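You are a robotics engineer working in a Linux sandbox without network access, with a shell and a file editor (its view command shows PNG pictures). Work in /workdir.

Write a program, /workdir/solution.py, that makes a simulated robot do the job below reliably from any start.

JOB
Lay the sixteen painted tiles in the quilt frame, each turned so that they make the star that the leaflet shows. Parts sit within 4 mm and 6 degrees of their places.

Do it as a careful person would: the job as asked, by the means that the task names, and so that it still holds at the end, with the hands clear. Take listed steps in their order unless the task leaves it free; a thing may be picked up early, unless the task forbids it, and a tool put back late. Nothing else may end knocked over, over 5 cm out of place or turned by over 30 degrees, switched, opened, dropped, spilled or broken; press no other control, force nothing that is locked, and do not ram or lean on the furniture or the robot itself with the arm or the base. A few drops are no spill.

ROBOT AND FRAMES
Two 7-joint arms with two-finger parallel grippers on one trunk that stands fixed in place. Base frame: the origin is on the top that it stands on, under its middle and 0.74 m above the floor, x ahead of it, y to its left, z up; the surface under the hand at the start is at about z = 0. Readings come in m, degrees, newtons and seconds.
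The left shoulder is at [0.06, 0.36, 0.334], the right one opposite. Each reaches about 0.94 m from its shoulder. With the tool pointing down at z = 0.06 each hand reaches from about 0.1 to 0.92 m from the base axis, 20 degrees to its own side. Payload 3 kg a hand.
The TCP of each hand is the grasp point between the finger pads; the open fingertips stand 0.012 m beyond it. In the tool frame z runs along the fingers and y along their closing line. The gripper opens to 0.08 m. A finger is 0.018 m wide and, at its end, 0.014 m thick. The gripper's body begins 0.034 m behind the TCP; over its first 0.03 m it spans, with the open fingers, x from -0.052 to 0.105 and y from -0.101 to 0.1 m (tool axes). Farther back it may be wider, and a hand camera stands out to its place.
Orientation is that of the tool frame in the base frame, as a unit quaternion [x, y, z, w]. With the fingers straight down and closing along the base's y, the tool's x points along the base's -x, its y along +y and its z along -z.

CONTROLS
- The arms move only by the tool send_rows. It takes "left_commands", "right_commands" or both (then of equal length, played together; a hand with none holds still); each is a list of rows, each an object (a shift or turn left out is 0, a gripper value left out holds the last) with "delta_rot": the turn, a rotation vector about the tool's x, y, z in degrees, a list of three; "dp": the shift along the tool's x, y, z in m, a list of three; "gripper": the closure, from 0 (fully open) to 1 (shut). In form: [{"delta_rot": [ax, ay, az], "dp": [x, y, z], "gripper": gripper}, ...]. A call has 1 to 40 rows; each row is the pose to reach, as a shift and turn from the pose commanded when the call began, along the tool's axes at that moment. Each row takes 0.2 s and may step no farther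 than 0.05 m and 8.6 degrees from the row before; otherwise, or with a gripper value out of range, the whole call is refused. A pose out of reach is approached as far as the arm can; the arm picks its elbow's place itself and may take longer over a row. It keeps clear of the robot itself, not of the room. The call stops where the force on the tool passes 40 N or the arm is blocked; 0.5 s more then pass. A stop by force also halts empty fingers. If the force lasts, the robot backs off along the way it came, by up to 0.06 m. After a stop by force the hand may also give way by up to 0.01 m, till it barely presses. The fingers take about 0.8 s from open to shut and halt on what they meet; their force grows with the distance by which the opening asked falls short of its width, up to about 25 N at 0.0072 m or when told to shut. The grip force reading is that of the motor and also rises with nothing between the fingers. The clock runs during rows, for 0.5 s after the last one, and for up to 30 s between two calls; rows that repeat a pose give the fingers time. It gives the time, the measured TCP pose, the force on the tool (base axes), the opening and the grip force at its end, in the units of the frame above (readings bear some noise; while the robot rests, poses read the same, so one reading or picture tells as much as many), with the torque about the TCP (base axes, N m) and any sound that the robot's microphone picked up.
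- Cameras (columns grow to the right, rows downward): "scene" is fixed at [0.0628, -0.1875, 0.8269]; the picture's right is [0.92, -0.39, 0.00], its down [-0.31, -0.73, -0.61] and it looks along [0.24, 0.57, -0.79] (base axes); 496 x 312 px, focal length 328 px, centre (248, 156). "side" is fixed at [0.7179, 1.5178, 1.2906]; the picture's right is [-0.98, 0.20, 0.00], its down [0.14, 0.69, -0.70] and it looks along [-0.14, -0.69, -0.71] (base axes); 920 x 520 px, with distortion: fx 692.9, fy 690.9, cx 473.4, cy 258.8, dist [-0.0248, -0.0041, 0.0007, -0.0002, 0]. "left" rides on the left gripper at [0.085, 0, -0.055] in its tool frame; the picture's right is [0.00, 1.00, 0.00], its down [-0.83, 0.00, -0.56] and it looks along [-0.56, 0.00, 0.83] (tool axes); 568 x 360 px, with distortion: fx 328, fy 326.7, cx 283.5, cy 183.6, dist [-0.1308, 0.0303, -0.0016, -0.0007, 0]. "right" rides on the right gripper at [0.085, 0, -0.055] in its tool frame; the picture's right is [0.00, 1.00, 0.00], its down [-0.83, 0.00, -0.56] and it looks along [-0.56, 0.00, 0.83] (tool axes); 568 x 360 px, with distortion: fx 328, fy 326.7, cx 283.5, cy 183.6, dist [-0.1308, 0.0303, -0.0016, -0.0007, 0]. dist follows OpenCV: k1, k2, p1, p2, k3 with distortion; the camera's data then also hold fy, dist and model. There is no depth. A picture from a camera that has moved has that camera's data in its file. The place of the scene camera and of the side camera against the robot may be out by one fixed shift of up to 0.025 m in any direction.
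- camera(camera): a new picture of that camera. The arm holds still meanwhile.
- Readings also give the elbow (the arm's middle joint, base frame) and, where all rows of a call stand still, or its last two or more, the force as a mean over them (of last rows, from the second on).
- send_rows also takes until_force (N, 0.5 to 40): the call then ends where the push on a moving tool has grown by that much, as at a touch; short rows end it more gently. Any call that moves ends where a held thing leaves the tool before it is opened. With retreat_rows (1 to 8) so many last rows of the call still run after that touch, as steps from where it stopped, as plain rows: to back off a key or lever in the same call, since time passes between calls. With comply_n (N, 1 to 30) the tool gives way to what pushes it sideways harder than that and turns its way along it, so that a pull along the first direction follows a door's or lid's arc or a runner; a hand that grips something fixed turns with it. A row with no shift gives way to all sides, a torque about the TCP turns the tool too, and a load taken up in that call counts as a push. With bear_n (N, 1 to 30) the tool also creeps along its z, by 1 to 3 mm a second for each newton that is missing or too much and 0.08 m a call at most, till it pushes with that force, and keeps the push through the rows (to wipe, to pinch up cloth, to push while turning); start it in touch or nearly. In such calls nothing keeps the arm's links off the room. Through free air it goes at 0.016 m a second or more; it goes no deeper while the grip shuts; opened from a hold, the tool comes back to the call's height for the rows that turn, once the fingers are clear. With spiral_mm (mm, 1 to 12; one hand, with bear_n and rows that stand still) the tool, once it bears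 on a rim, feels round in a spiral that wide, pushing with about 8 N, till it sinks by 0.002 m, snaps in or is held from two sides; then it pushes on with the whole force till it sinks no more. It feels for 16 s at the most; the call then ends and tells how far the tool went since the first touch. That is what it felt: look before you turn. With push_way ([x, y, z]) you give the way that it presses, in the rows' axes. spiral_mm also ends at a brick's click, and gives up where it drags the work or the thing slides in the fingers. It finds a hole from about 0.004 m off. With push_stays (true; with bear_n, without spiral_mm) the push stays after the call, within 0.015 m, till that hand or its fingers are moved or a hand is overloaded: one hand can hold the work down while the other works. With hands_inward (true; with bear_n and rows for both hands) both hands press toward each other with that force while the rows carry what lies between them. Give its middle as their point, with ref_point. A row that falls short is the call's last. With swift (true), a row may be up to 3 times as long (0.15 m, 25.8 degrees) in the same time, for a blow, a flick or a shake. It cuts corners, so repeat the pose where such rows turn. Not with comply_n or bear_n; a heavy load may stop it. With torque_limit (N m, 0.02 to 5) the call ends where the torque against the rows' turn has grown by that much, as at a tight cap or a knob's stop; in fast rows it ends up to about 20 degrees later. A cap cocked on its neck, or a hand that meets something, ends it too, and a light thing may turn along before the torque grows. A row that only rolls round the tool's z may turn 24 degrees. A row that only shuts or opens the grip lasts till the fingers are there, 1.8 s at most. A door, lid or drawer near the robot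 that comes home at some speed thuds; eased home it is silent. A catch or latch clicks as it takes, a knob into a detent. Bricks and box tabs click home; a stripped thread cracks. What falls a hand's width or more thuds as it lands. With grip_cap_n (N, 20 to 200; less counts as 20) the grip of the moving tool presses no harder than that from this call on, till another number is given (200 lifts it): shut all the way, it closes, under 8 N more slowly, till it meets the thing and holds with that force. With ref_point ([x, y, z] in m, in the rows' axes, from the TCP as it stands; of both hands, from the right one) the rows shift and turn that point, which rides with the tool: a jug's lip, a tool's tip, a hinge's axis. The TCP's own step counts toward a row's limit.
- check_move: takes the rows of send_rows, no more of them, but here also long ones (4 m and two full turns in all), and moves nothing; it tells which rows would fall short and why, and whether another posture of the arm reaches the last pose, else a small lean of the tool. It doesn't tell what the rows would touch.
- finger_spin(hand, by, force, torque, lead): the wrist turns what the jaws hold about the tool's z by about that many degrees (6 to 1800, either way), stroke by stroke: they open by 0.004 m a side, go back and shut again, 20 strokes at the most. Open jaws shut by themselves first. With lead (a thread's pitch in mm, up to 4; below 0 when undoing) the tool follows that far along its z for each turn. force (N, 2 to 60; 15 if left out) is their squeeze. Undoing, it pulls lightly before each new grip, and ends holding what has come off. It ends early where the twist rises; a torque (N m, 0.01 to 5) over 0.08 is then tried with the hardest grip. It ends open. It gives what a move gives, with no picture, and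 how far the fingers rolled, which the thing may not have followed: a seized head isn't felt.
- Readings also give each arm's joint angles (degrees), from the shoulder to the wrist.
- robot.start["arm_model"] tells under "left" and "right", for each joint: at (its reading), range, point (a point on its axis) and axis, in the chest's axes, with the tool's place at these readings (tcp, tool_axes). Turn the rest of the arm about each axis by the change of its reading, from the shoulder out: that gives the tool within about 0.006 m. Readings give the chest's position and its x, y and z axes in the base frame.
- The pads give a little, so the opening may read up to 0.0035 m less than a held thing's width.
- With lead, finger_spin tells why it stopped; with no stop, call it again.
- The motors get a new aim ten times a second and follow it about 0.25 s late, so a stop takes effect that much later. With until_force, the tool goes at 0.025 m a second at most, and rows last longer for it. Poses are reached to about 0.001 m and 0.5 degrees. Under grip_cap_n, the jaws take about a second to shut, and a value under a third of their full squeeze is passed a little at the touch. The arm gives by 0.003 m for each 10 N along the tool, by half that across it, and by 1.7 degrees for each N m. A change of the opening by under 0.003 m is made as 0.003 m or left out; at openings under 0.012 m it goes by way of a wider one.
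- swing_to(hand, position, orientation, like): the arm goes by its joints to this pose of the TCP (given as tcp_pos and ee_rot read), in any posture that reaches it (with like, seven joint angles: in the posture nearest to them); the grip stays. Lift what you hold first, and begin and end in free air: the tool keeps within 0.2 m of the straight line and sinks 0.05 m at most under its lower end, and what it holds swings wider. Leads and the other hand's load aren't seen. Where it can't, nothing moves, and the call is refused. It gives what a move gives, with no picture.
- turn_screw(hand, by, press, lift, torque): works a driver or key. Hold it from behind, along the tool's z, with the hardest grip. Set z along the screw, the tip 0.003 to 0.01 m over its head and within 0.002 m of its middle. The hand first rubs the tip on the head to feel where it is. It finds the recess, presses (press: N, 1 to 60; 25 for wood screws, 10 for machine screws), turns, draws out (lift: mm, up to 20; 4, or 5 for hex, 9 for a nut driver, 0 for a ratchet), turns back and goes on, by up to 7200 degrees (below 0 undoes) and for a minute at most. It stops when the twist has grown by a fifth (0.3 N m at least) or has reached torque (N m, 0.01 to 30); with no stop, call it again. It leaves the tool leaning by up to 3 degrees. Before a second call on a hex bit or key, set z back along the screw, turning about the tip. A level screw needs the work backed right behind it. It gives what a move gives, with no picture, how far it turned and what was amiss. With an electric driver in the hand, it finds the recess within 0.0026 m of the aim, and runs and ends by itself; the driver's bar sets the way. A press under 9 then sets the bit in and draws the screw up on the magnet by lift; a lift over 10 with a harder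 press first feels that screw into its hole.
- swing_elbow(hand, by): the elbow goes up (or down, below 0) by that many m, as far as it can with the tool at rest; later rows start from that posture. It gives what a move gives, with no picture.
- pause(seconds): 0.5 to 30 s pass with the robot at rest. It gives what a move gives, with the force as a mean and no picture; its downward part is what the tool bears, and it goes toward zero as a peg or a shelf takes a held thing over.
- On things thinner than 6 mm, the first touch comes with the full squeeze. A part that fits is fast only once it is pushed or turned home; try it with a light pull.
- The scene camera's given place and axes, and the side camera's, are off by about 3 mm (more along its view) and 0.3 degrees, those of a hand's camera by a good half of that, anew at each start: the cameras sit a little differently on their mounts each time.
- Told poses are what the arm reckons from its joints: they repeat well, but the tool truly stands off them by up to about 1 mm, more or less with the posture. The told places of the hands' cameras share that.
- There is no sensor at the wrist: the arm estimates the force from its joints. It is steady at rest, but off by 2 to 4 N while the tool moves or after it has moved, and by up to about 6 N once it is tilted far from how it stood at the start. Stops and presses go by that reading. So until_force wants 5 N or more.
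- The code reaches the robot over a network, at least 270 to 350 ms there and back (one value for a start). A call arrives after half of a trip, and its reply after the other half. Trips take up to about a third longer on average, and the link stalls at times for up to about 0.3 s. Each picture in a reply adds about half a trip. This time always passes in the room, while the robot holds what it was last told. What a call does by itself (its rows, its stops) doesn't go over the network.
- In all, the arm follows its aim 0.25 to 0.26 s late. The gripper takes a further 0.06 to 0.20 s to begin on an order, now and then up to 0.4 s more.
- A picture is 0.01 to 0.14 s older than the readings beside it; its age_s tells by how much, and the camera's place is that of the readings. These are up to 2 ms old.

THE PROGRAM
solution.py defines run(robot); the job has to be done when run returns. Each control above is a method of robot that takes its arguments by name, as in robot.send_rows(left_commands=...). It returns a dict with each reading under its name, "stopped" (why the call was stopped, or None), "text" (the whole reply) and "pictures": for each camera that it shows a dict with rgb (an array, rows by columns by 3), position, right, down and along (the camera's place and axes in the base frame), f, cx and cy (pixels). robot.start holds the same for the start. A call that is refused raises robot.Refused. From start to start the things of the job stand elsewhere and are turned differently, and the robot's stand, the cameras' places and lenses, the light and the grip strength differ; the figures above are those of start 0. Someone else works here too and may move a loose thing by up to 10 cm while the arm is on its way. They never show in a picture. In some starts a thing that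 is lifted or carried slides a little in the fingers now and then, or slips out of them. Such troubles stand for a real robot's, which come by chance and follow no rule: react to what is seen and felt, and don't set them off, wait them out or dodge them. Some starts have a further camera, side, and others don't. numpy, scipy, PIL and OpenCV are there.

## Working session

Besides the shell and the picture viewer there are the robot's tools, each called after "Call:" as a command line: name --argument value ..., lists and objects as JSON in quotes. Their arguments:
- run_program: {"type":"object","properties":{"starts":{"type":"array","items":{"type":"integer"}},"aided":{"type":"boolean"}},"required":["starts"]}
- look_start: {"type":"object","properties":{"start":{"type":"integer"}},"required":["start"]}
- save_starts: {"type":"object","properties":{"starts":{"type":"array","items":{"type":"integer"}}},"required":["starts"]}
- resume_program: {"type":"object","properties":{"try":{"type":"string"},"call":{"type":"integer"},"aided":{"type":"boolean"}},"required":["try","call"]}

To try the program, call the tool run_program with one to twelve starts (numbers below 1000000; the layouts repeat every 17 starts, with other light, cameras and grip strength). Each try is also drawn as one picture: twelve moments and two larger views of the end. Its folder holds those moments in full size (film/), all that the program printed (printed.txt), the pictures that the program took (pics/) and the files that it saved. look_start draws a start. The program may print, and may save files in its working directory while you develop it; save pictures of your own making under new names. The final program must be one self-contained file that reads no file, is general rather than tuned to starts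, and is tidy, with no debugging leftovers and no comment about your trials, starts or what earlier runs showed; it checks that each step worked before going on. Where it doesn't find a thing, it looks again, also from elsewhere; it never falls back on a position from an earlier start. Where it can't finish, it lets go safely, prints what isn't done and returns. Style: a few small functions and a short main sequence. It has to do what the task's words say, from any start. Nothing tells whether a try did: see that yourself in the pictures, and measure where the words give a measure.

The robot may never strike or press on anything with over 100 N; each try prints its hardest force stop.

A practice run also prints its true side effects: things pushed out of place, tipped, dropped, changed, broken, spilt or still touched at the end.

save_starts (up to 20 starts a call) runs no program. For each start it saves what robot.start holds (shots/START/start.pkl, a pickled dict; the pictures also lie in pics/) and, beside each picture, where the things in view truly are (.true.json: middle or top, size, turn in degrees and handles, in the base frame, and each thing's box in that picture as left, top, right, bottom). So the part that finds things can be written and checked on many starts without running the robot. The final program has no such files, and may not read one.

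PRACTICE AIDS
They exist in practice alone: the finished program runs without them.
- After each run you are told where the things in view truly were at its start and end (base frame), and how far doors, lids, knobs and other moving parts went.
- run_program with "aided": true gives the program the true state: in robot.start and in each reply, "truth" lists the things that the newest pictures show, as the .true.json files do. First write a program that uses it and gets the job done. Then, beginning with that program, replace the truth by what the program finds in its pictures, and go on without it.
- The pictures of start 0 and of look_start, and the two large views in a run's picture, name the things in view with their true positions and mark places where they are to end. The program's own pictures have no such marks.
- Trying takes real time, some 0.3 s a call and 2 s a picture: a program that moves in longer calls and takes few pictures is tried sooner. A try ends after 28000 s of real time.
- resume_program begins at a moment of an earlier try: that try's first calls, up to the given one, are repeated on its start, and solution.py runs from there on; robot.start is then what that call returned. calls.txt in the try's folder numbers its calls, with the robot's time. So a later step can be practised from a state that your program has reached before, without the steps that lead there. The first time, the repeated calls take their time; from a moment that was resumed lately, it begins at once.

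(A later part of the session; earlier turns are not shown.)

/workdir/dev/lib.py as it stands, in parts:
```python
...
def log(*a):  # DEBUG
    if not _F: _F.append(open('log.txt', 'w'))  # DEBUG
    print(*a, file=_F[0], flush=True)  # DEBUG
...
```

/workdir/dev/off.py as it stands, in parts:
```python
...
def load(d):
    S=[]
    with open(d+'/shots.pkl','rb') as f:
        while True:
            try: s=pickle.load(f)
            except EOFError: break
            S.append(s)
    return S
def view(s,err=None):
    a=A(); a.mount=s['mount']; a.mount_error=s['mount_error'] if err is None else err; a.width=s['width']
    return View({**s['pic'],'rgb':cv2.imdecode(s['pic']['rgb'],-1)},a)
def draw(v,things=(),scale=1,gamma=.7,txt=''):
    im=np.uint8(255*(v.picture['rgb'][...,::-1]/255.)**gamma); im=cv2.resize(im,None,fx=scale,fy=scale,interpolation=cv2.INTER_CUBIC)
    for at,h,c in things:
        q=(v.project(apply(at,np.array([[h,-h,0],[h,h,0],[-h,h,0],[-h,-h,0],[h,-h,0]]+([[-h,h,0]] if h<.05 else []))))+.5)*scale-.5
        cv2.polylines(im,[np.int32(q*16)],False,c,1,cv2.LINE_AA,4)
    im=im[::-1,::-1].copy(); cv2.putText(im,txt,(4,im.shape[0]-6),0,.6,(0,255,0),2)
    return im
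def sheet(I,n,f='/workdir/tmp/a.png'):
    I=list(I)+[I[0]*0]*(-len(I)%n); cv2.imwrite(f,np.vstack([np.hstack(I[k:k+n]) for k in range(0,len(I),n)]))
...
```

Call:
run_program --starts '[0,2,3,7,11,12]' --aided true

```text
start 0: the program ran to its end; ended at 979 s after 515 calls; force stops 0; side effects: none; picture: runs/007_start0/film.png
truly, at the start (base frame, m): quilt tile middle [0.639, 0.378, 0.016], turned 84.0 degrees; quilt tile middle [0.109, 0.208, 0.016], turned 12.0 degrees; quilt tile middle [0.228, 0.016, 0.016], turned 20.0 degrees; quilt tile middle [0.152, 0.091, 0.016], turned 38.0 degrees; quilt tile middle [0.584, 0.464, 0.016], turned 148.0 degrees; quilt tile middle [0.328, 0.238, 0.016], turned -63.0 degrees; quilt tile middle [0.573, 0.592, 0.016], turned -101.0 degrees; quilt tile middle [0.756, 0.445, 0.016], turned 149.0 degrees; quilt tile middle [0.179, 0.162, 0.016], turned 61.0 degrees; quilt tile middle [0.612, 0.534, 0.016], turned 158.0 degrees; quilt tile middle [0.337, 0.012, 0.014], turned 172.0 degrees; quilt tile middle [0.385, 0.502, 0.015], turned -151.0 degrees; quilt tile middle [0.419, 0.141, 0.016], turned -59.0 degrees; quilt tile middle [0.674, 0.589, 0.016], turned 173.0 degrees; quilt tile middle [0.591, 0.686, 0.016], turned -25.0 degrees; quilt tile middle [0.283, 0.378, 0.016], turned -50.0 degrees
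truly, at the end (base frame, m): quilt tile middle [0.442, 0.251, 0.028], turned 135.0 degrees; quilt tile middle [0.109, 0.208, 0.016], turned 12.0 degrees; quilt tile middle [0.229, 0.016, 0.016], turned 20.0 degrees; quilt tile middle [0.152, 0.091, 0.016], turned 38.0 degrees; quilt tile middle [0.499, 0.309, 0.028], turned 45.0 degrees; quilt tile middle [0.47, 0.337, 0.028], turned 45.0 degrees; quilt tile middle [0.574, 0.592, 0.016], turned -101.0 degrees; quilt tile middle [0.756, 0.445, 0.016], turned 149.0 degrees; quilt tile middle [0.179, 0.162, 0.016], turned 61.0 degrees; quilt tile middle [0.442, 0.308, 0.028], turned -45.0 degrees; quilt tile middle [0.338, 0.012, 0.014], turned 172.0 degrees; quilt tile middle [0.471, 0.281, 0.028], turned 135.0 degrees; quilt tile middle [0.528, 0.337, 0.028], turned -45.0 degrees; quilt tile middle [0.498, 0.366, 0.028], turned -135.0 degrees; quilt tile middle [0.412, 0.281, 0.028], turned -45.0 degrees; quilt tile middle [0.283, 0.377, 0.016], turned -50.0 degrees
7 of 16 tiles are laid.

start 2: the program ran to its end; ended at 1066 s after 609 calls; force stops 0; side effects: none; picture: runs/007_start2/film.png
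truly, at the start (base frame, m): quilt tile middle [0.75, 0.476, 0.016], turned 105.0 degrees; quilt tile middle [0.22, 0.272, 0.013], turned -139.0 degrees; quilt tile middle [0.415, 0.145, 0.016], turned -155.0 degrees; quilt tile middle [0.375, 0.089, 0.016], turned 12.0 degrees; quilt tile middle [0.663, 0.489, 0.016], turned -135.0 degrees; quilt tile middle [0.441, 0.272, 0.016], turned 121.0 degrees; quilt tile middle [0.628, 0.674, 0.015], turned -23.0 degrees; quilt tile middle [0.878, 0.507, 0.016], turned 27.0 degrees; quilt tile middle [0.336, 0.4, 0.013], turned 162.0 degrees; quilt tile middle [0.791, 0.659, 0.016], turned 39.0 degrees; quilt tile middle [0.286, 0.135, 0.016], turned -157.0 degrees; quilt tile middle [0.704, 0.749, 0.015], turned -153.0 degrees; quilt tile middle [0.52, 0.167, 0.016], turned 42.0 degrees; quilt tile middle [0.827, 0.582, 0.016], turned 8.0 degrees; quilt tile middle [0.489, 0.554, 0.013], turned 111.0 degrees; quilt tile middle [0.237, 0.376, 0.008], turned 98.0 degrees
truly, at the end (base frame, m): quilt tile middle [0.547, 0.286, 0.028], turned 135.0 degrees; quilt tile middle [0.219, 0.272, 0.013], turned -139.0 degrees; quilt tile middle [0.604, 0.401, 0.028], turned -135.0 degrees; quilt tile middle [0.375, 0.089, 0.016], turned 12.0 degrees; quilt tile middle [0.575, 0.314, 0.028], turned 135.0 degrees; quilt tile middle [0.574, 0.373, 0.028], turned 45.0 degrees; quilt tile middle [0.547, 0.343, 0.028], turned -45.0 degrees; quilt tile middle [0.878, 0.507, 0.016], turned 27.0 degrees; quilt tile middle [0.572, 0.432, 0.028], turned 132.0 degrees; quilt tile middle [0.542, 0.402, 0.028], turned 135.0 degrees; quilt tile middle [0.286, 0.135, 0.016], turned -157.0 degrees; quilt tile middle [0.704, 0.75, 0.015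], turned -151.0 degrees; quilt tile middle [0.633, 0.373, 0.028], turned 46.0 degrees; quilt tile middle [0.518, 0.314, 0.028], turned -45.0 degrees; quilt tile middle [0.603, 0.345, 0.028], turned 45.0 degrees; quilt tile middle [0.237, 0.376, 0.008], turned 98.0 degrees
7 of 16 tiles are laid.

start 3: the program ran to its end; ended at 1043 s after 585 calls; force stops 0; side effects: none; picture: runs/007_start3/film.png
truly, at the start (base frame, m): quilt tile middle [0.597, 0.297, 0.016], turned 156.0 degrees; quilt tile middle [0.186, 0.234, 0.014], turned -62.0 degrees; quilt tile middle [0.148, -0.048, 0.016], turned 104.0 degrees; quilt tile middle [0.213, 0.086, 0.016], turned 96.0 degrees; quilt tile middle [0.522, 0.348, 0.016], turned -135.0 degrees; quilt tile middle [0.272, 0.121, 0.016], turned 39.0 degrees; quilt tile middle [0.573, 0.539, 0.016], turned 133.0 degrees; quilt tile middle [0.721, 0.431, 0.016], turned 21.0 degrees; quilt tile middle [0.108, 0.083, 0.016], turned 48.0 degrees; quilt tile middle [0.663, 0.324, 0.016], turned -110.0 degrees; quilt tile middle [0.321, -0.071, 0.015], turned -120.0 degrees; quilt tile middle [0.4, 0.452, 0.014], turned -2.0 degrees; quilt tile middle [0.319, 0.039, 0.016], turned -117.0 degrees; quilt tile middle [0.68, 0.501, 0.015], turned 9.0 degrees; quilt tile middle [0.339, 0.583, 0.008], turned -72.0 degrees; quilt tile middle [0.06, 0.194, 0.008], turned -1.0 degrees
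truly, at the end (base frame, m): quilt tile middle [0.491, 0.232, 0.028], turned 135.0 degrees; quilt tile middle [0.185, 0.235, 0.014], turned -61.0 degrees; quilt tile middle [0.149, -0.048, 0.016], turned 104.0 degrees; quilt tile middle [0.213, 0.086, 0.016], turned 96.0 degrees; quilt tile middle [0.433, 0.174, 0.028], turned 135.0 degrees; quilt tile middle [0.431, 0.235, 0.028], turned 45.0 degrees; quilt tile middle [0.573, 0.539, 0.016], turned 133.0 degrees; quilt tile middle [0.721, 0.431, 0.016], turned 21.0 degrees; quilt tile middle [0.108, 0.083, 0.016], turned 48.0 degrees; quilt tile middle [0.403, 0.206, 0.028], turned -43.0 degrees; quilt tile middle [0.322, -0.071, 0.015], turned -121.0 degrees; quilt tile middle [0.458, 0.206, 0.028], turned 45.0 degrees; quilt tile middle [0.404, 0.146, 0.028], turned -135.0 degrees; quilt tile middle [0.376, 0.176, 0.028], turned -44.0 degrees; quilt tile middle [0.462, 0.261, 0.028], turned -135.0 degrees; quilt tile middle [0.06, 0.194, 0.008], turned -1.0 degrees
5 of 16 tiles are laid.

start 7: the program ran to its end; ended at 1182 s after 710 calls; force stops 0; side effects: none; picture: runs/007_start7/film.png
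truly, at the start (base frame, m): quilt tile middle [0.602, 0.426, 0.016], turned 149.0 degrees; quilt tile middle [0.245, 0.541, 0.008], turned -139.0 degrees; quilt tile middle [0.321, 0.07, 0.015], turned -30.0 degrees; quilt tile middle [0.267, 0.115, 0.016], turned -129.0 degrees; quilt tile middle [0.51, 0.463, 0.016], turned -99.0 degrees; quilt tile middle [0.281, 0.229, 0.016], turned -30.0 degrees; quilt tile middle [0.534, 0.736, 0.013], turned -147.0 degrees; quilt tile middle [0.659, 0.682, 0.013], turned -173.0 degrees; quilt tile middle [0.176, 0.422, 0.008], turned -29.0 degrees; quilt tile middle [0.728, 0.54, 0.016], turned -3.0 degrees; quilt tile middle [0.207, 0.189, 0.016], turned 46.0 degrees; quilt tile middle [0.427, 0.625, 0.013], turned -159.0 degrees; quilt tile middle [0.344, 0.132, 0.016], turned 57.0 degrees; quilt tile middle [0.605, 0.639, 0.016], turned 72.0 degrees; quilt tile middle [0.493, 0.559, 0.016], turned -48.0 degrees; quilt tile middle [0.183, 0.268, 0.016], turned -53.0 degrees
truly, at the end (base frame, m): quilt tile middle [0.492, 0.373, 0.028], turned 135.0 degrees; quilt tile middle [0.376, 0.429, 0.028], turned -46.0 degrees; quilt tile middle [0.377, 0.316, 0.028], turned -45.0 degrees; quilt tile middle [0.406, 0.287, 0.028], turned -136.0 degrees; quilt tile middle [0.463, 0.345, 0.028], turned 46.0 degrees; quilt tile middle [0.406, 0.344, 0.028], turned -45.0 degrees; quilt tile middle [0.406, 0.402, 0.028], turned 135.0 degrees; quilt tile middle [0.434, 0.431, 0.028], turned 135.0 degrees; quilt tile middle [0.176, 0.422, 0.008], turned -29.0 degrees; quilt tile middle [0.434, 0.373, 0.028], turned 46.0 degrees; quilt tile middle [0.378, 0.373, 0.028], turned -135.0 degrees; quilt tile middle [0.435, 0.315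, 0.028], turned 135.0 degrees; quilt tile middle [0.406, 0.459, 0.028], turned 45.0 degrees; quilt tile middle [0.346, 0.346, 0.028], turned 46.0 degrees; quilt tile middle [0.463, 0.402, 0.028], turned -135.0 degrees; quilt tile middle [0.183, 0.268, 0.016], turned -53.0 degrees
14 of 16 tiles are laid.

start 11: the program ran to its end; ended at 992 s after 578 calls; force stops 0; side effects: none; picture: runs/007_start11/film.png
truly, at the start (base frame, m): quilt tile middle [0.544, 0.325, 0.016], turned 135.0 degrees; quilt tile middle [0.239, 0.435, 0.008], turned -138.0 degrees; quilt tile middle [0.14, -0.048, 0.015], turned 75.0 degrees; quilt tile middle [0.144, 0.05, 0.016], turned 159.0 degrees; quilt tile middle [0.497, 0.387, 0.016], turned 96.0 degrees; quilt tile middle [0.283, 0.093, 0.016], turned -137.0 degrees; quilt tile middle [0.513, 0.584, 0.016], turned 158.0 degrees; quilt tile middle [0.658, 0.35, 0.016], turned 91.0 degrees; quilt tile middle [0.129, 0.204, 0.016], turned -147.0 degrees; quilt tile middle [0.68, 0.432, 0.016], turned -67.0 degrees; quilt tile middle [0.235, -0.016, 0.016], turned -80.0 degrees; quilt tile middle [0.374, 0.478, 0.016], turned -116.0 degrees; quilt tile middle [0.52, 0.224, 0.016], turned 135.0 degrees; quilt tile middle [0.57, 0.504, 0.016], turned 68.0 degrees; quilt tile middle [0.478, 0.481, 0.016], turned 162.0 degrees; quilt tile middle [0.161, 0.267, 0.016], turned 107.0 degrees
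truly, at the end (base frame, m): quilt tile middle [0.457, 0.267, 0.028], turned 135.0 degrees; quilt tile middle [0.239, 0.435, 0.008], turned -138.0 degrees; quilt tile middle [0.14, -0.048, 0.015], turned 75.0 degrees; quilt tile middle [0.144, 0.05, 0.016], turned 159.0 degrees; quilt tile middle [0.429, 0.239, 0.028], turned 45.0 degrees; quilt tile middle [0.37, 0.298, 0.028], turned 134.0 degrees; quilt tile middle [0.4, 0.268, 0.028], turned 45.0 degrees; quilt tile middle [0.401, 0.325, 0.028], turned 135.0 degrees; quilt tile middle [0.129, 0.204, 0.016], turned -147.0 degrees; quilt tile middle [0.341, 0.271, 0.028], turned -136.0 degrees; quilt tile middle [0.371, 0.239, 0.028], turned -45.0 degrees; quilt tile middle [0.429, 0.297, 0.028], turned -136.0 degrees; quilt tile middle [0.37, 0.182, 0.028], turned 134.0 degrees; quilt tile middle [0.342, 0.212, 0.028], turned -45.0 degrees; quilt tile middle [0.399, 0.21, 0.028], turned 134.0 degrees; quilt tile middle [0.161, 0.268, 0.016], turned 107.0 degrees
8 of 16 tiles are laid.

start 12: the program ran to its end; ended at 992 s after 574 calls; force stops 0; side effects: none; picture: runs/007_start12/film.png
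truly, at the start (base frame, m): quilt tile middle [0.387, 0.191, 0.016], turned 115.0 degrees; quilt tile middle [0.404, 0.432, 0.016], turned 175.0 degrees; quilt tile middle [0.35, 0.036, 0.016], turned 180.0 degrees; quilt tile middle [0.205, 0.016, 0.013], turned -143.0 degrees; quilt tile middle [0.617, 0.477, 0.016], turned 53.0 degrees; quilt tile middle [0.329, 0.152, 0.016], turned -132.0 degrees; quilt tile middle [0.53, 0.592, 0.013], turned -91.0 degrees; quilt tile middle [0.771, 0.364, 0.013], turned 169.0 degrees; quilt tile middle [0.257, 0.397, 0.008], turned 51.0 degrees; quilt tile middle [0.724, 0.57, 0.016], turned 138.0 degrees; quilt tile middle [0.281, 0.007, 0.016], turned 118.0 degrees; quilt tile middle [0.654, 0.592, 0.016], turned -163.0 degrees; quilt tile middle [0.417, 0.127, 0.016], turned 130.0 degrees; quilt tile middle [0.759, 0.508, 0.016], turned 8.0 degrees; quilt tile middle [0.471, 0.53, 0.013], turned -115.0 degrees; quilt tile middle [0.17, 0.218, 0.014], turned -139.0 degrees
truly, at the end (base frame, m): quilt tile middle [0.477, 0.215, 0.028], turned -135.0 degrees; quilt tile middle [0.534, 0.273, 0.028], turned 45.0 degrees; quilt tile middle [0.535, 0.33, 0.028], turned -135.0 degrees; quilt tile middle [0.205, 0.016, 0.013], turned -143.0 degrees; quilt tile middle [0.449, 0.244, 0.028], turned -45.0 degrees; quilt tile middle [0.506, 0.301, 0.028], turned 45.0 degrees; quilt tile middle [0.477, 0.273, 0.028], turned -45.0 degrees; quilt tile middle [0.772, 0.364, 0.013], turned 168.0 degrees; quilt tile middle [0.257, 0.397, 0.008], turned 51.0 degrees; quilt tile middle [0.448, 0.301, 0.028], turned -135.0 degrees; quilt tile middle [0.478, 0.33, 0.028], turned 135.0 degrees; quilt tile middle [0.506, 0.359, 0.028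], turned 135.0 degrees; quilt tile middle [0.563, 0.302, 0.028], turned 135.0 degrees; quilt tile middle [0.419, 0.273, 0.028], turned 45.0 degrees; quilt tile middle [0.506, 0.244, 0.028], turned 134.0 degrees; quilt tile middle [0.17, 0.219, 0.014], turned -138.0 degrees
11 of 16 tiles are laid.
```

```bash
cd /workdir; cat > dev/brief.py <<'E'
import sys,glob,re
for d in sorted(glob.glob('/workdir/runs/'+sys.argv[1])):
    out=[];look=0
    for l in open(d+'/log.txt'):
        l=l.strip()
        if l.startswith('look'): look=l.split()[1]
        elif l.startswith('PLACE'): out.append('P'+l.split()[1])
        elif l.startswith('release'): out[-1]+='+'
        elif l.startswith('SLIDE'): out.append('slide@'+look)
        elif l.startswith('ACROSS'): out.append('across')
        elif l.startswith('TROUBLE'): out.append('<%s @%s>'%(' '.join(l.split()[-4:]),look))
        elif l.split(' ')[0].isupper(): out.append(l.split()[0].lower()+'@'+look)
    print(d.split('/')[-1],' '.join(out))
E
python3 dev/brief.py '007*'
```

```text
007_start0 P0+ P1+ P2+ slide@24 P3+ slide@28 slide@29 slide@30 slide@31 P3 across <at a teal tile @37> slide@39 slide@40 slide@41 P3 across <at a teal tile @43> slide@45 slide@46 P4+ slide@50 P3 across <at a teal tile @52> slide@54 slide@55 slide@56 P5+ P6+ slide@64 slide@65 slide@66 P6 across <at a blue tile @68> slide@70 slide@71 slide@72 P6 across <at a blue tile @75> slide@77 P7+ slide@81 slide@82
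007_start11 P0+ P1+ slide@19 P2+ P3+ P4+ P5+ P6+ P7+ slide@38 P8+ P9+ P10+ slide@48 slide@49 slide@50 slide@51 P9 across <at a blue tile @57> slide@59 P9 across <at a blue tile @61> P9 across <at a blue tile @64> slide@66 P10 across <at a blue tile @68> slide@70 slide@71 P9 across <at a blue tile @73> P9 across <at a blue tile @76> slide@78 P9 across <no way to go @80> slide@82 P9 across <at a blue tile @85> slide@87 slide@88 slide@89 slide@90 slide@91
007_start12 P0 <longer where it was @14> P0+ P1+ slide@22 slide@23 P2+ slide@27 P3+ P4+ P5+ P6+ P7+ P8+ P9+ P10+ P11+ slide@55 slide@56 slide@57 P9 across <at a blue tile @64> slide@66 slide@67 slide@68 P9 across <at a blue tile @70> slide@72 slide@73 slide@74 P9 across <at a blue tile @77> slide@79 slide@80 slide@81 P9 across <at a blue tile @84> slide@86 slide@87 slide@88 P9 across <at a blue tile @91>
007_start2 P0+ P1+ P2 <now the measured one @26> P2+ slide@31 slide@32 P3+ P4+ slide@39 P5+ slide@43 P6+ P7+ P8+ P9+ slide@57 slide@58 slide@59 slide@60 slide@61 P1 across <at a blue tile @68> P1 across <at a blue tile @72> slide@74 slide@75 P6 across <at a blue tile @77> P6 across <at a red tile @80> P6 across <at a blue tile @83> P6 across <at a red tile @86> P6 across <at a blue tile @89> P6 across <at a red tile @92> P6 across <at a blue tile @95> P6 across <at a blue tile @98> slide@100 slide@101 slide@102 P6 across <at a red tile @104>
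007_start3 P0+ P1+ P2+ slide@27 slide@28 slide@29 P3+ slide@33 slide@34 slide@35 P3 across <at a teal tile @41> P4+ slide@48 slide@49 slide@50 P3 across <at a teal tile @52> P5+ slide@57 P6+ slide@61 P7+ slide@65 P1 across <at a blue tile @67> P1 across <at a blue tile @70> P1 <hold of a tile @73> P1 across <at a red tile @76> P1 across <at a red tile @79> slide@81 slide@82 slide@83 P1 across <at a blue tile @85> P1 across <at a red tile @88> P1 across <at a blue tile @91> P1 across <at a blue tile @94> P1 across <at a blue tile @97> P1 across <at a blue tile @100>
007_start7 P0+ P1+ P2 <longer where it was @22> slide@24 slide@25 P2+ P3 <did not come up @30> P3+ P4+ P5+ P6+ slide@44 P7+ P8+ slide@51 P9+ P10 P10+ P11+ P12+ P13+ P14 across <at a red tile @72> P14 across <at a red tile @75> P14 across <at a red tile @78> P14 across <at a red tile @81> P14 across <at a red tile @84> P14 across <at a red tile @87> P14 across <at a red tile @90> P14 across <at a red tile @93> P14 across <at a red tile @96> P14 across <at a red tile @99> P14 across <at a red tile @102> P14 across <at a red tile @105> P14 across <at a red tile @108> P14 across <at a red tile @111> P14 across <at a red tile @114>
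```

```bash
cd /workdir; grep -v '^  go\|^  grip\|note\|^ tile' runs/007_start0/log.txt | awk '/look 15 /,/look 33 /' | cut -c1-150; echo; grep -v '^  go\|^  grip\|note\|^ tile' runs/007_start3/log.txt | awk '/PLACE 0/,/look 35 /' | cut -c1-150
```

```text
  look 15 view_frame<inspect
 frame (439.7 337.0 30.0 | -45.0 0.0 0.0)
PLACE 0 teal (418.6 141.4 24.4 | 30.9 -0.2 0.5) r 0.420
  look 16 approach<take
  look 17 line_up<lay
 held (-0.9 -1.2 -6.1 | 90.0 0.2 1.7) was (-0.8 -0.2 -6.6 | 90.0 -0.2 0.1) 1.00
 frame low (0.9 -0.3 0.2 | 0.0 0.0 0.0) [4 4]
 release 0 low 1.5 (0.5 -0.4 1.7 | 0.2 0.0 0.2) [ 0.4 -0.3  1.5]
  look 18 view_frame<inspect
 frame (439.8 336.8 30.0 | -45.0 0.0 0.0)
   cell 0 0.91 (0.0 0.0 0.0 | 0.3 0.0 0.0) tilt 0.6 dz -0.4
PLACE 1 red (583.2 463.3 24.2 | 147.4 -0.0 -0.7) r 0.533
  look 19 approach<take
  look 20 line_up<lay
 held (0.3 -1.4 -6.3 | -179.9 0.2 -0.4) was (-0.6 0.1 -5.7 | 179.9 0.0 -0.2) 1.00
 frame low (0.7 0.8 0.5 | -0.0 0.0 0.0) [ 6 10]
 release 1 low 1.0 (-0.1 0.0 7.6 | -0.1 -0.1 -0.1) [-0.  -0.1  7.6]
  look 21 view_frame<inspect
 frame (439.8 336.3 30.0 | -45.0 0.0 0.0)
   cell 0 0.80 (0.1 0.3 0.0 | 0.1 0.0 0.0) tilt 0.6 dz -0.9
   cell 1 0.92 (0.0 0.7 0.0 | -0.2 0.0 0.0) tilt 0.3 dz 2.5
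PLACE 2 red (380.5 504.1 18.7 | -151.9 -11.7 -10.8) r 0.352
  look 22 approach<take
  look 23 line_up<lay
 held (-0.8 -1.1 -6.2 | -89.9 0.0 0.2) was (-0.2 -0.3 -6.6 | -90.3 -0.0 -0.3) 1.00
 frame low (1.1 -0.1 0.1 | 0.0 0.0 0.0) [4 3]
 release 2 low 1.0 (-0.0 -0.1 7.7 | 0.1 -0.0 -0.2) [-0.1 -0.   7.9]
  look 24 view_frame<inspect
 frame (439.7 337.3 30.0 | -45.0 0.0 0.0)
   cell 0 0.80 (0.1 0.1 0.0 | 0.1 0.0 0.0) tilt 0.5 dz -1.3
   cell 1 0.90 (-0.3 1.0 0.0 | 0.2 0.0 0.0) tilt 0.4 dz -1.1
   cell 2 0.75 (-3.2 0.5 0.0 | -0.3 0.0 0.0) tilt 1.7 dz -3.4
SLIDE red (468.5 280.0 32.6 | 134.7 -1.1 -1.2) (468.5 279.7 36.0 | 135.0 0.0 0.0)
  look 25 view_frame<inspect
 frame (439.7 337.3 30.0 | -44.9 0.0 0.0)
   cell 0 0.79 (-0.1 0.0 0.0 | 0.1 0.0 0.0) tilt 0.6 dz -1.2
   cell 1 0.83 (-0.2 1.0 0.0 | 0.3 0.0 0.0) tilt 1.6 dz -1.7
   cell 2 0.72 (-3.0 0.5 0.0 | -0.4 0.0 0.0) tilt 2.0 dz -3.4
PLACE 3 teal (639.2 377.9 22.1 | 84.5 0.5 -0.7) r 0.580
  look 26 approach<take
  look 27 line_up<lay
 held (-0.3 -1.4 -6.9 | -179.2 0.4 1.4) was (-0.3 -0.2 -7.3 | -179.4 -0.0 0.1) 0.90
 frame low (1.5 -1.2 0.4 | -0.1 0.0 0.0) [4 4]
 release 3 low 6.5 (-0.1 -0.0 7.0 | -0.2 -0.1 -0.0) [-0.3 -0.2  7.1]
  look 28 view_frame<inspect
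 frame (439.7 337.3 30.0 | -44.9 0.0 0.0)
   cell 0 0.80 (0.0 0.1 0.0 | 0.2 0.0 0.0) tilt 0.7 dz -1.0
   cell 1 0.84 (-0.2 1.1 0.0 | 0.2 0.0 0.0) tilt 1.7 dz -2.5
   cell 2 0.83 (-3.0 0.6 0.0 | 0.1 0.0 0.0) tilt 0.9 dz -1.4
   cell 3 0.78 (-3.5 1.5 0.0 | 0.3 0.0 0.0) tilt 0.6 dz -2.2
SLIDE red (468.0 280.9 33.9 | 134.9 -1.0 -0.4) (468.5 279.8 36.0 | 135.1 0.0 0.0)
  look 29 view_frame<inspect
 frame (439.6 337.6 30.0 | -45.0 0.0 0.0)
   cell 0 0.80 (-0.2 0.0 0.0 | 0.1 0.0 0.0) tilt 0.5 dz -1.3
   cell 1 0.88 (-0.3 1.0 0.0 | 0.2 0.0 0.0) tilt 0.8 dz -1.6
   cell 2 0.88 (-2.1 0.4 0.0 | 0.4 0.0 0.0) tilt 1.5 dz -2.9
   cell 3 0.79 (-3.6 1.5 0.0 | 0.1 0.0 0.0) tilt 0.9 dz -1.9
SLIDE teal (439.6 252.2 32.7 | 45.3 -1.0 -0.6) (439.7 251.2 36.0 | 45.0 0.0 0.0)
  look 30 view_frame<inspect
 frame (439.9 337.4 30.0 | -44.9 0.0 0.0)
   cell 0 0.80 (0.0 0.1 0.0 | 0.0 0.0 0.0) tilt 0.3 dz -1.0
   cell 1 0.85 (-0.2 1.0 0.0 | 0.1 0.0 0.0) tilt 1.1 dz -2.3
   cell 2 0.85 (-2.0 0.3 0.0 | 0.7 0.0 0.0) tilt 0.8 dz -1.2
   cell 3 0.78 (-3.1 0.9 0.0 | -0.1 0.0 0.0) tilt 0.7 dz -2.4
SLIDE teal (440.1 250.7 32.0 | 45.0 -1.2 -0.4) (440.0 251.1 36.0 | 45.1 0.0 0.0)
  look 31 view_frame<inspect
 frame (439.8 337.6 30.0 | -44.9 0.0 0.0)
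   cell 0 0.80 (-0.3 -0.2 0.0 | -0.1 0.0 0.0) tilt 0.5 dz -1.7
   cell 1 0.83 (-0.5 0.9 0.0 | 0.1 0.0 0.0) tilt 1.4 dz -2.9
   cell 2 0.86 (-2.4 0.5 0.0 | 0.1 0.0 0.0) tilt 1.4 dz -3.0
   cell 3 0.80 (-4.6 1.8 0.0 | 0.1 0.0 0.0) tilt 0.5 dz -2.6
SLIDE teal (439.9 252.2 31.6 | 45.0 -1.5 0.2) (440.0 251.3 36.0 | 45.1 0.0 0.0)
  look 32 view_frame<inspect
 frame (439.5 337.3 30.0 | -45.0 0.0 0.0)
   cell 0 0.80 (-0.3 -0.0 0.0 | 0.1 0.0 0.0) tilt 0.4 dz -1.2
   cell 1 0.85 (-0.4 1.0 0.0 | 0.2 0.0 0.0) tilt 0.6 dz -2.2
   cell 2 0.87 (-2.2 0.6 0.0 | 0.1 0.0 0.0) tilt 2.0 dz -3.6
   cell 3 0.36 (-4.8 1.8 0.0 | 0.1 0.0 0.0) tilt 1.5 dz -0.9
PLACE 3 teal (439.4 251.9 31.4 | 44.9 -1.3 0.2) r 0.395
ACROSS
  look 33 views_from<calibrate

PLACE 0 teal (598.3 295.1 22.2 | 66.6 0.1 -1.2) r 0.542
  look 19 approach<take
  look 20 line_up<lay
 held (-0.1 -1.0 -5.6 | 90.3 0.6 1.5) was (-0.1 -0.2 -6.0 | 90.0 0.3 0.2) 1.00
 frame low (1.3 0.5 0.3 | 0.1 0.0 0.0) [4 4]
 release 0 low 2.0 (0.6 -0.1 6.7 | -0.1 0.2 -0.3) [ 0.6 -0.2  7.3]
  look 21 view_frame<inspect
 frame (405.8 229.3 30.0 | -44.8 0.0 0.0)
   cell 0 0.91 (-1.5 -1.6 0.0 | 1.0 0.0 0.0) tilt 0.7 dz -1.6
PLACE 1 red (398.9 450.2 20.1 | -2.8 -8.2 -8.9) r 0.351
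  look 22 approach<take
  look 23 line_up<lay
 held (-0.2 -1.2 -7.2 | 89.4 -1.1 0.4) was (0.1 -0.2 -6.5 | 90.0 -0.1 0.3) 0.93
 frame low (-0.5 -0.5 -1.2 | -0.1 0.0 0.0) [2 7]
 release 1 low 7.0 (0.1 -0.0 7.7 | -0.0 -0.1 -0.1) [ 0.1 -0.   7.7]
  look 24 view_frame<inspect
 frame (404.9 229.4 30.0 | -44.8 0.0 0.0)
   cell 0 0.82 (-1.7 -0.0 0.0 | 0.1 0.0 0.0) tilt 0.7 dz -1.1
   cell 1 0.92 (-0.2 -1.4 0.0 | -0.3 0.0 0.0) tilt 1.1 dz -0.2
PLACE 2 red (521.2 345.9 23.3 | -134.8 -0.4 -0.1) r 0.461
  look 25 approach<take
  look 26 line_up<lay
 held (1.3 -0.9 -7.8 | -89.6 0.2 -0.2) was (0.4 -0.2 -6.6 | -90.0 -0.2 -0.1) 1.00
 frame low (-0.5 1.3 -0.3 | -0.1 0.0 0.0) [4 3]
 release 2 low 1.0 (0.2 -0.9 11.7 | 0.1 -0.1 0.5) [ 0.3 -0.8 11.3]
  look 27 view_frame<inspect
 frame (405.0 229.4 30.0 | -44.8 0.0 0.0)
   cell 0 0.79 (-1.7 0.1 0.0 | -0.0 0.0 0.0) tilt 0.5 dz -1.7
   cell 1 0.92 (-0.4 0.9 0.0 | -0.3 0.0 0.0) tilt 0.1 dz 1.0
SLIDE red (427.3 172.4 37.2 | 136.7 0.2 -0.1) (434.0 172.0 36.0 | 135.2 0.0 0.0)
  look 28 view_frame<inspect
 frame (404.8 229.7 30.0 | -44.8 0.0 0.0)
   cell 0 0.80 (-1.5 0.1 0.0 | 0.1 0.0 0.0) tilt 0.4 dz -1.7
   cell 1 0.92 (-0.2 0.9 0.0 | -0.1 0.0 0.0) tilt 0.3 dz 1.0
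   cell 2 0.85 (-2.2 -3.7 0.0 | 1.0 0.0 0.0) tilt 0.7 dz 0.9
SLIDE red (429.1 171.9 37.0 | 136.0 -0.6 0.3) (433.8 172.2 36.0 | 135.2 0.0 0.0)
  look 29 view_frame<inspect
 frame (404.9 229.6 30.0 | -44.8 0.0 0.0)
   cell 0 0.80 (-1.7 0.1 0.0 | 0.2 0.0 0.0) tilt 0.6 dz -1.0
   cell 1 0.91 (-0.2 0.9 0.0 | -0.1 0.0 0.0) tilt 0.3 dz 0.9
   cell 2 0.81 (-1.8 -2.8 0.0 | 1.2 0.0 0.0) tilt 1.0 dz 0.5
SLIDE red (430.3 171.8 36.6 | 136.0 -0.8 0.6) (433.9 172.1 36.0 | 135.2 0.0 0.0)
  look 30 view_frame<inspect
 frame (404.5 229.9 30.0 | -44.8 0.0 0.0)
   cell 0 0.80 (-1.4 0.0 0.0 | -0.0 0.0 0.0) tilt 0.6 dz -1.6
   cell 1 0.92 (-0.1 0.9 0.0 | -0.2 0.0 0.0) tilt 0.4 dz 0.6
   cell 2 0.81 (-1.0 -2.5 0.0 | 0.7 0.0 0.0) tilt 0.2 dz 0.8
PLACE 3 teal (319.6 37.7 24.1 | 63.1 -0.2 0.6) r 0.414
  look 31 approach<take
  look 32 line_up<lay
 held (0.2 -1.3 -6.5 | 90.0 -0.1 0.9) was (-0.2 -0.3 -6.2 | 89.9 0.0 -0.1) 1.00
 frame low (-0.9 -0.0 -0.2 | -0.0 0.0 0.0) [4 4]
 release 3 low 7.0 (-0.1 -0.4 11.4 | 0.2 0.1 0.2) [ 0.1 -0.2 11.2]
  look 33 view_frame<inspect
 frame (405.0 229.4 30.0 | -44.7 0.0 0.0)
   cell 0 0.80 (-2.0 -0.2 0.0 | -0.1 0.0 0.0) tilt 0.8 dz -1.6
   cell 1 0.89 (-0.7 1.0 0.0 | -0.2 0.0 0.0) tilt 1.0 dz -2.5
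   cell 2 0.87 (-1.0 0.6 0.0 | 0.2 0.0 0.0) tilt 1.2 dz -3.6
   cell 3 0.82 (-5.9 0.3 0.0 | -0.7 0.0 0.0) tilt 0.7 dz -1.7
SLIDE teal (402.7 144.8 32.8 | 44.7 -0.7 -0.4) (405.4 143.1 36.0 | 45.3 0.0 0.0)
  look 34 view_frame<inspect
 frame (404.5 229.4 30.0 | -44.8 0.0 0.0)
   cell 0 0.79 (-1.8 -0.0 0.0 | 0.1 0.0 0.0) tilt 0.2 dz -1.9
   cell 1 0.87 (-0.5 1.2 0.0 | -0.0 0.0 0.0) tilt 1.5 dz -2.8
   cell 2 0.88 (-0.7 0.7 0.0 | 0.4 0.0 0.0) tilt 1.5 dz -3.4
SLIDE teal (402.8 143.9 32.2 | 45.0 -1.5 0.0) (404.8 143.1 36.0 | 45.2 0.0 0.0)
  look 35 view_frame<inspect
```

```bash
cd /workdir; cat > dev/show.py <<'E'
from off import *
I=[];S=None
for a in sys.argv[1:]:
    if not a.isdigit(): d=glob.glob('/workdir/runs/'+a)[0]; S=load(d); continue
    I.append(draw(view(S[int(a)]),txt=d.split('start')[-1]+': '+a+' '+S[int(a)]['tag']))
sheet(I,min(3,len(I)))
E
python3 dev/show.py '007*t0' 24 28 31 '007*t3' 27 33 66
```

```text
(no output)
```

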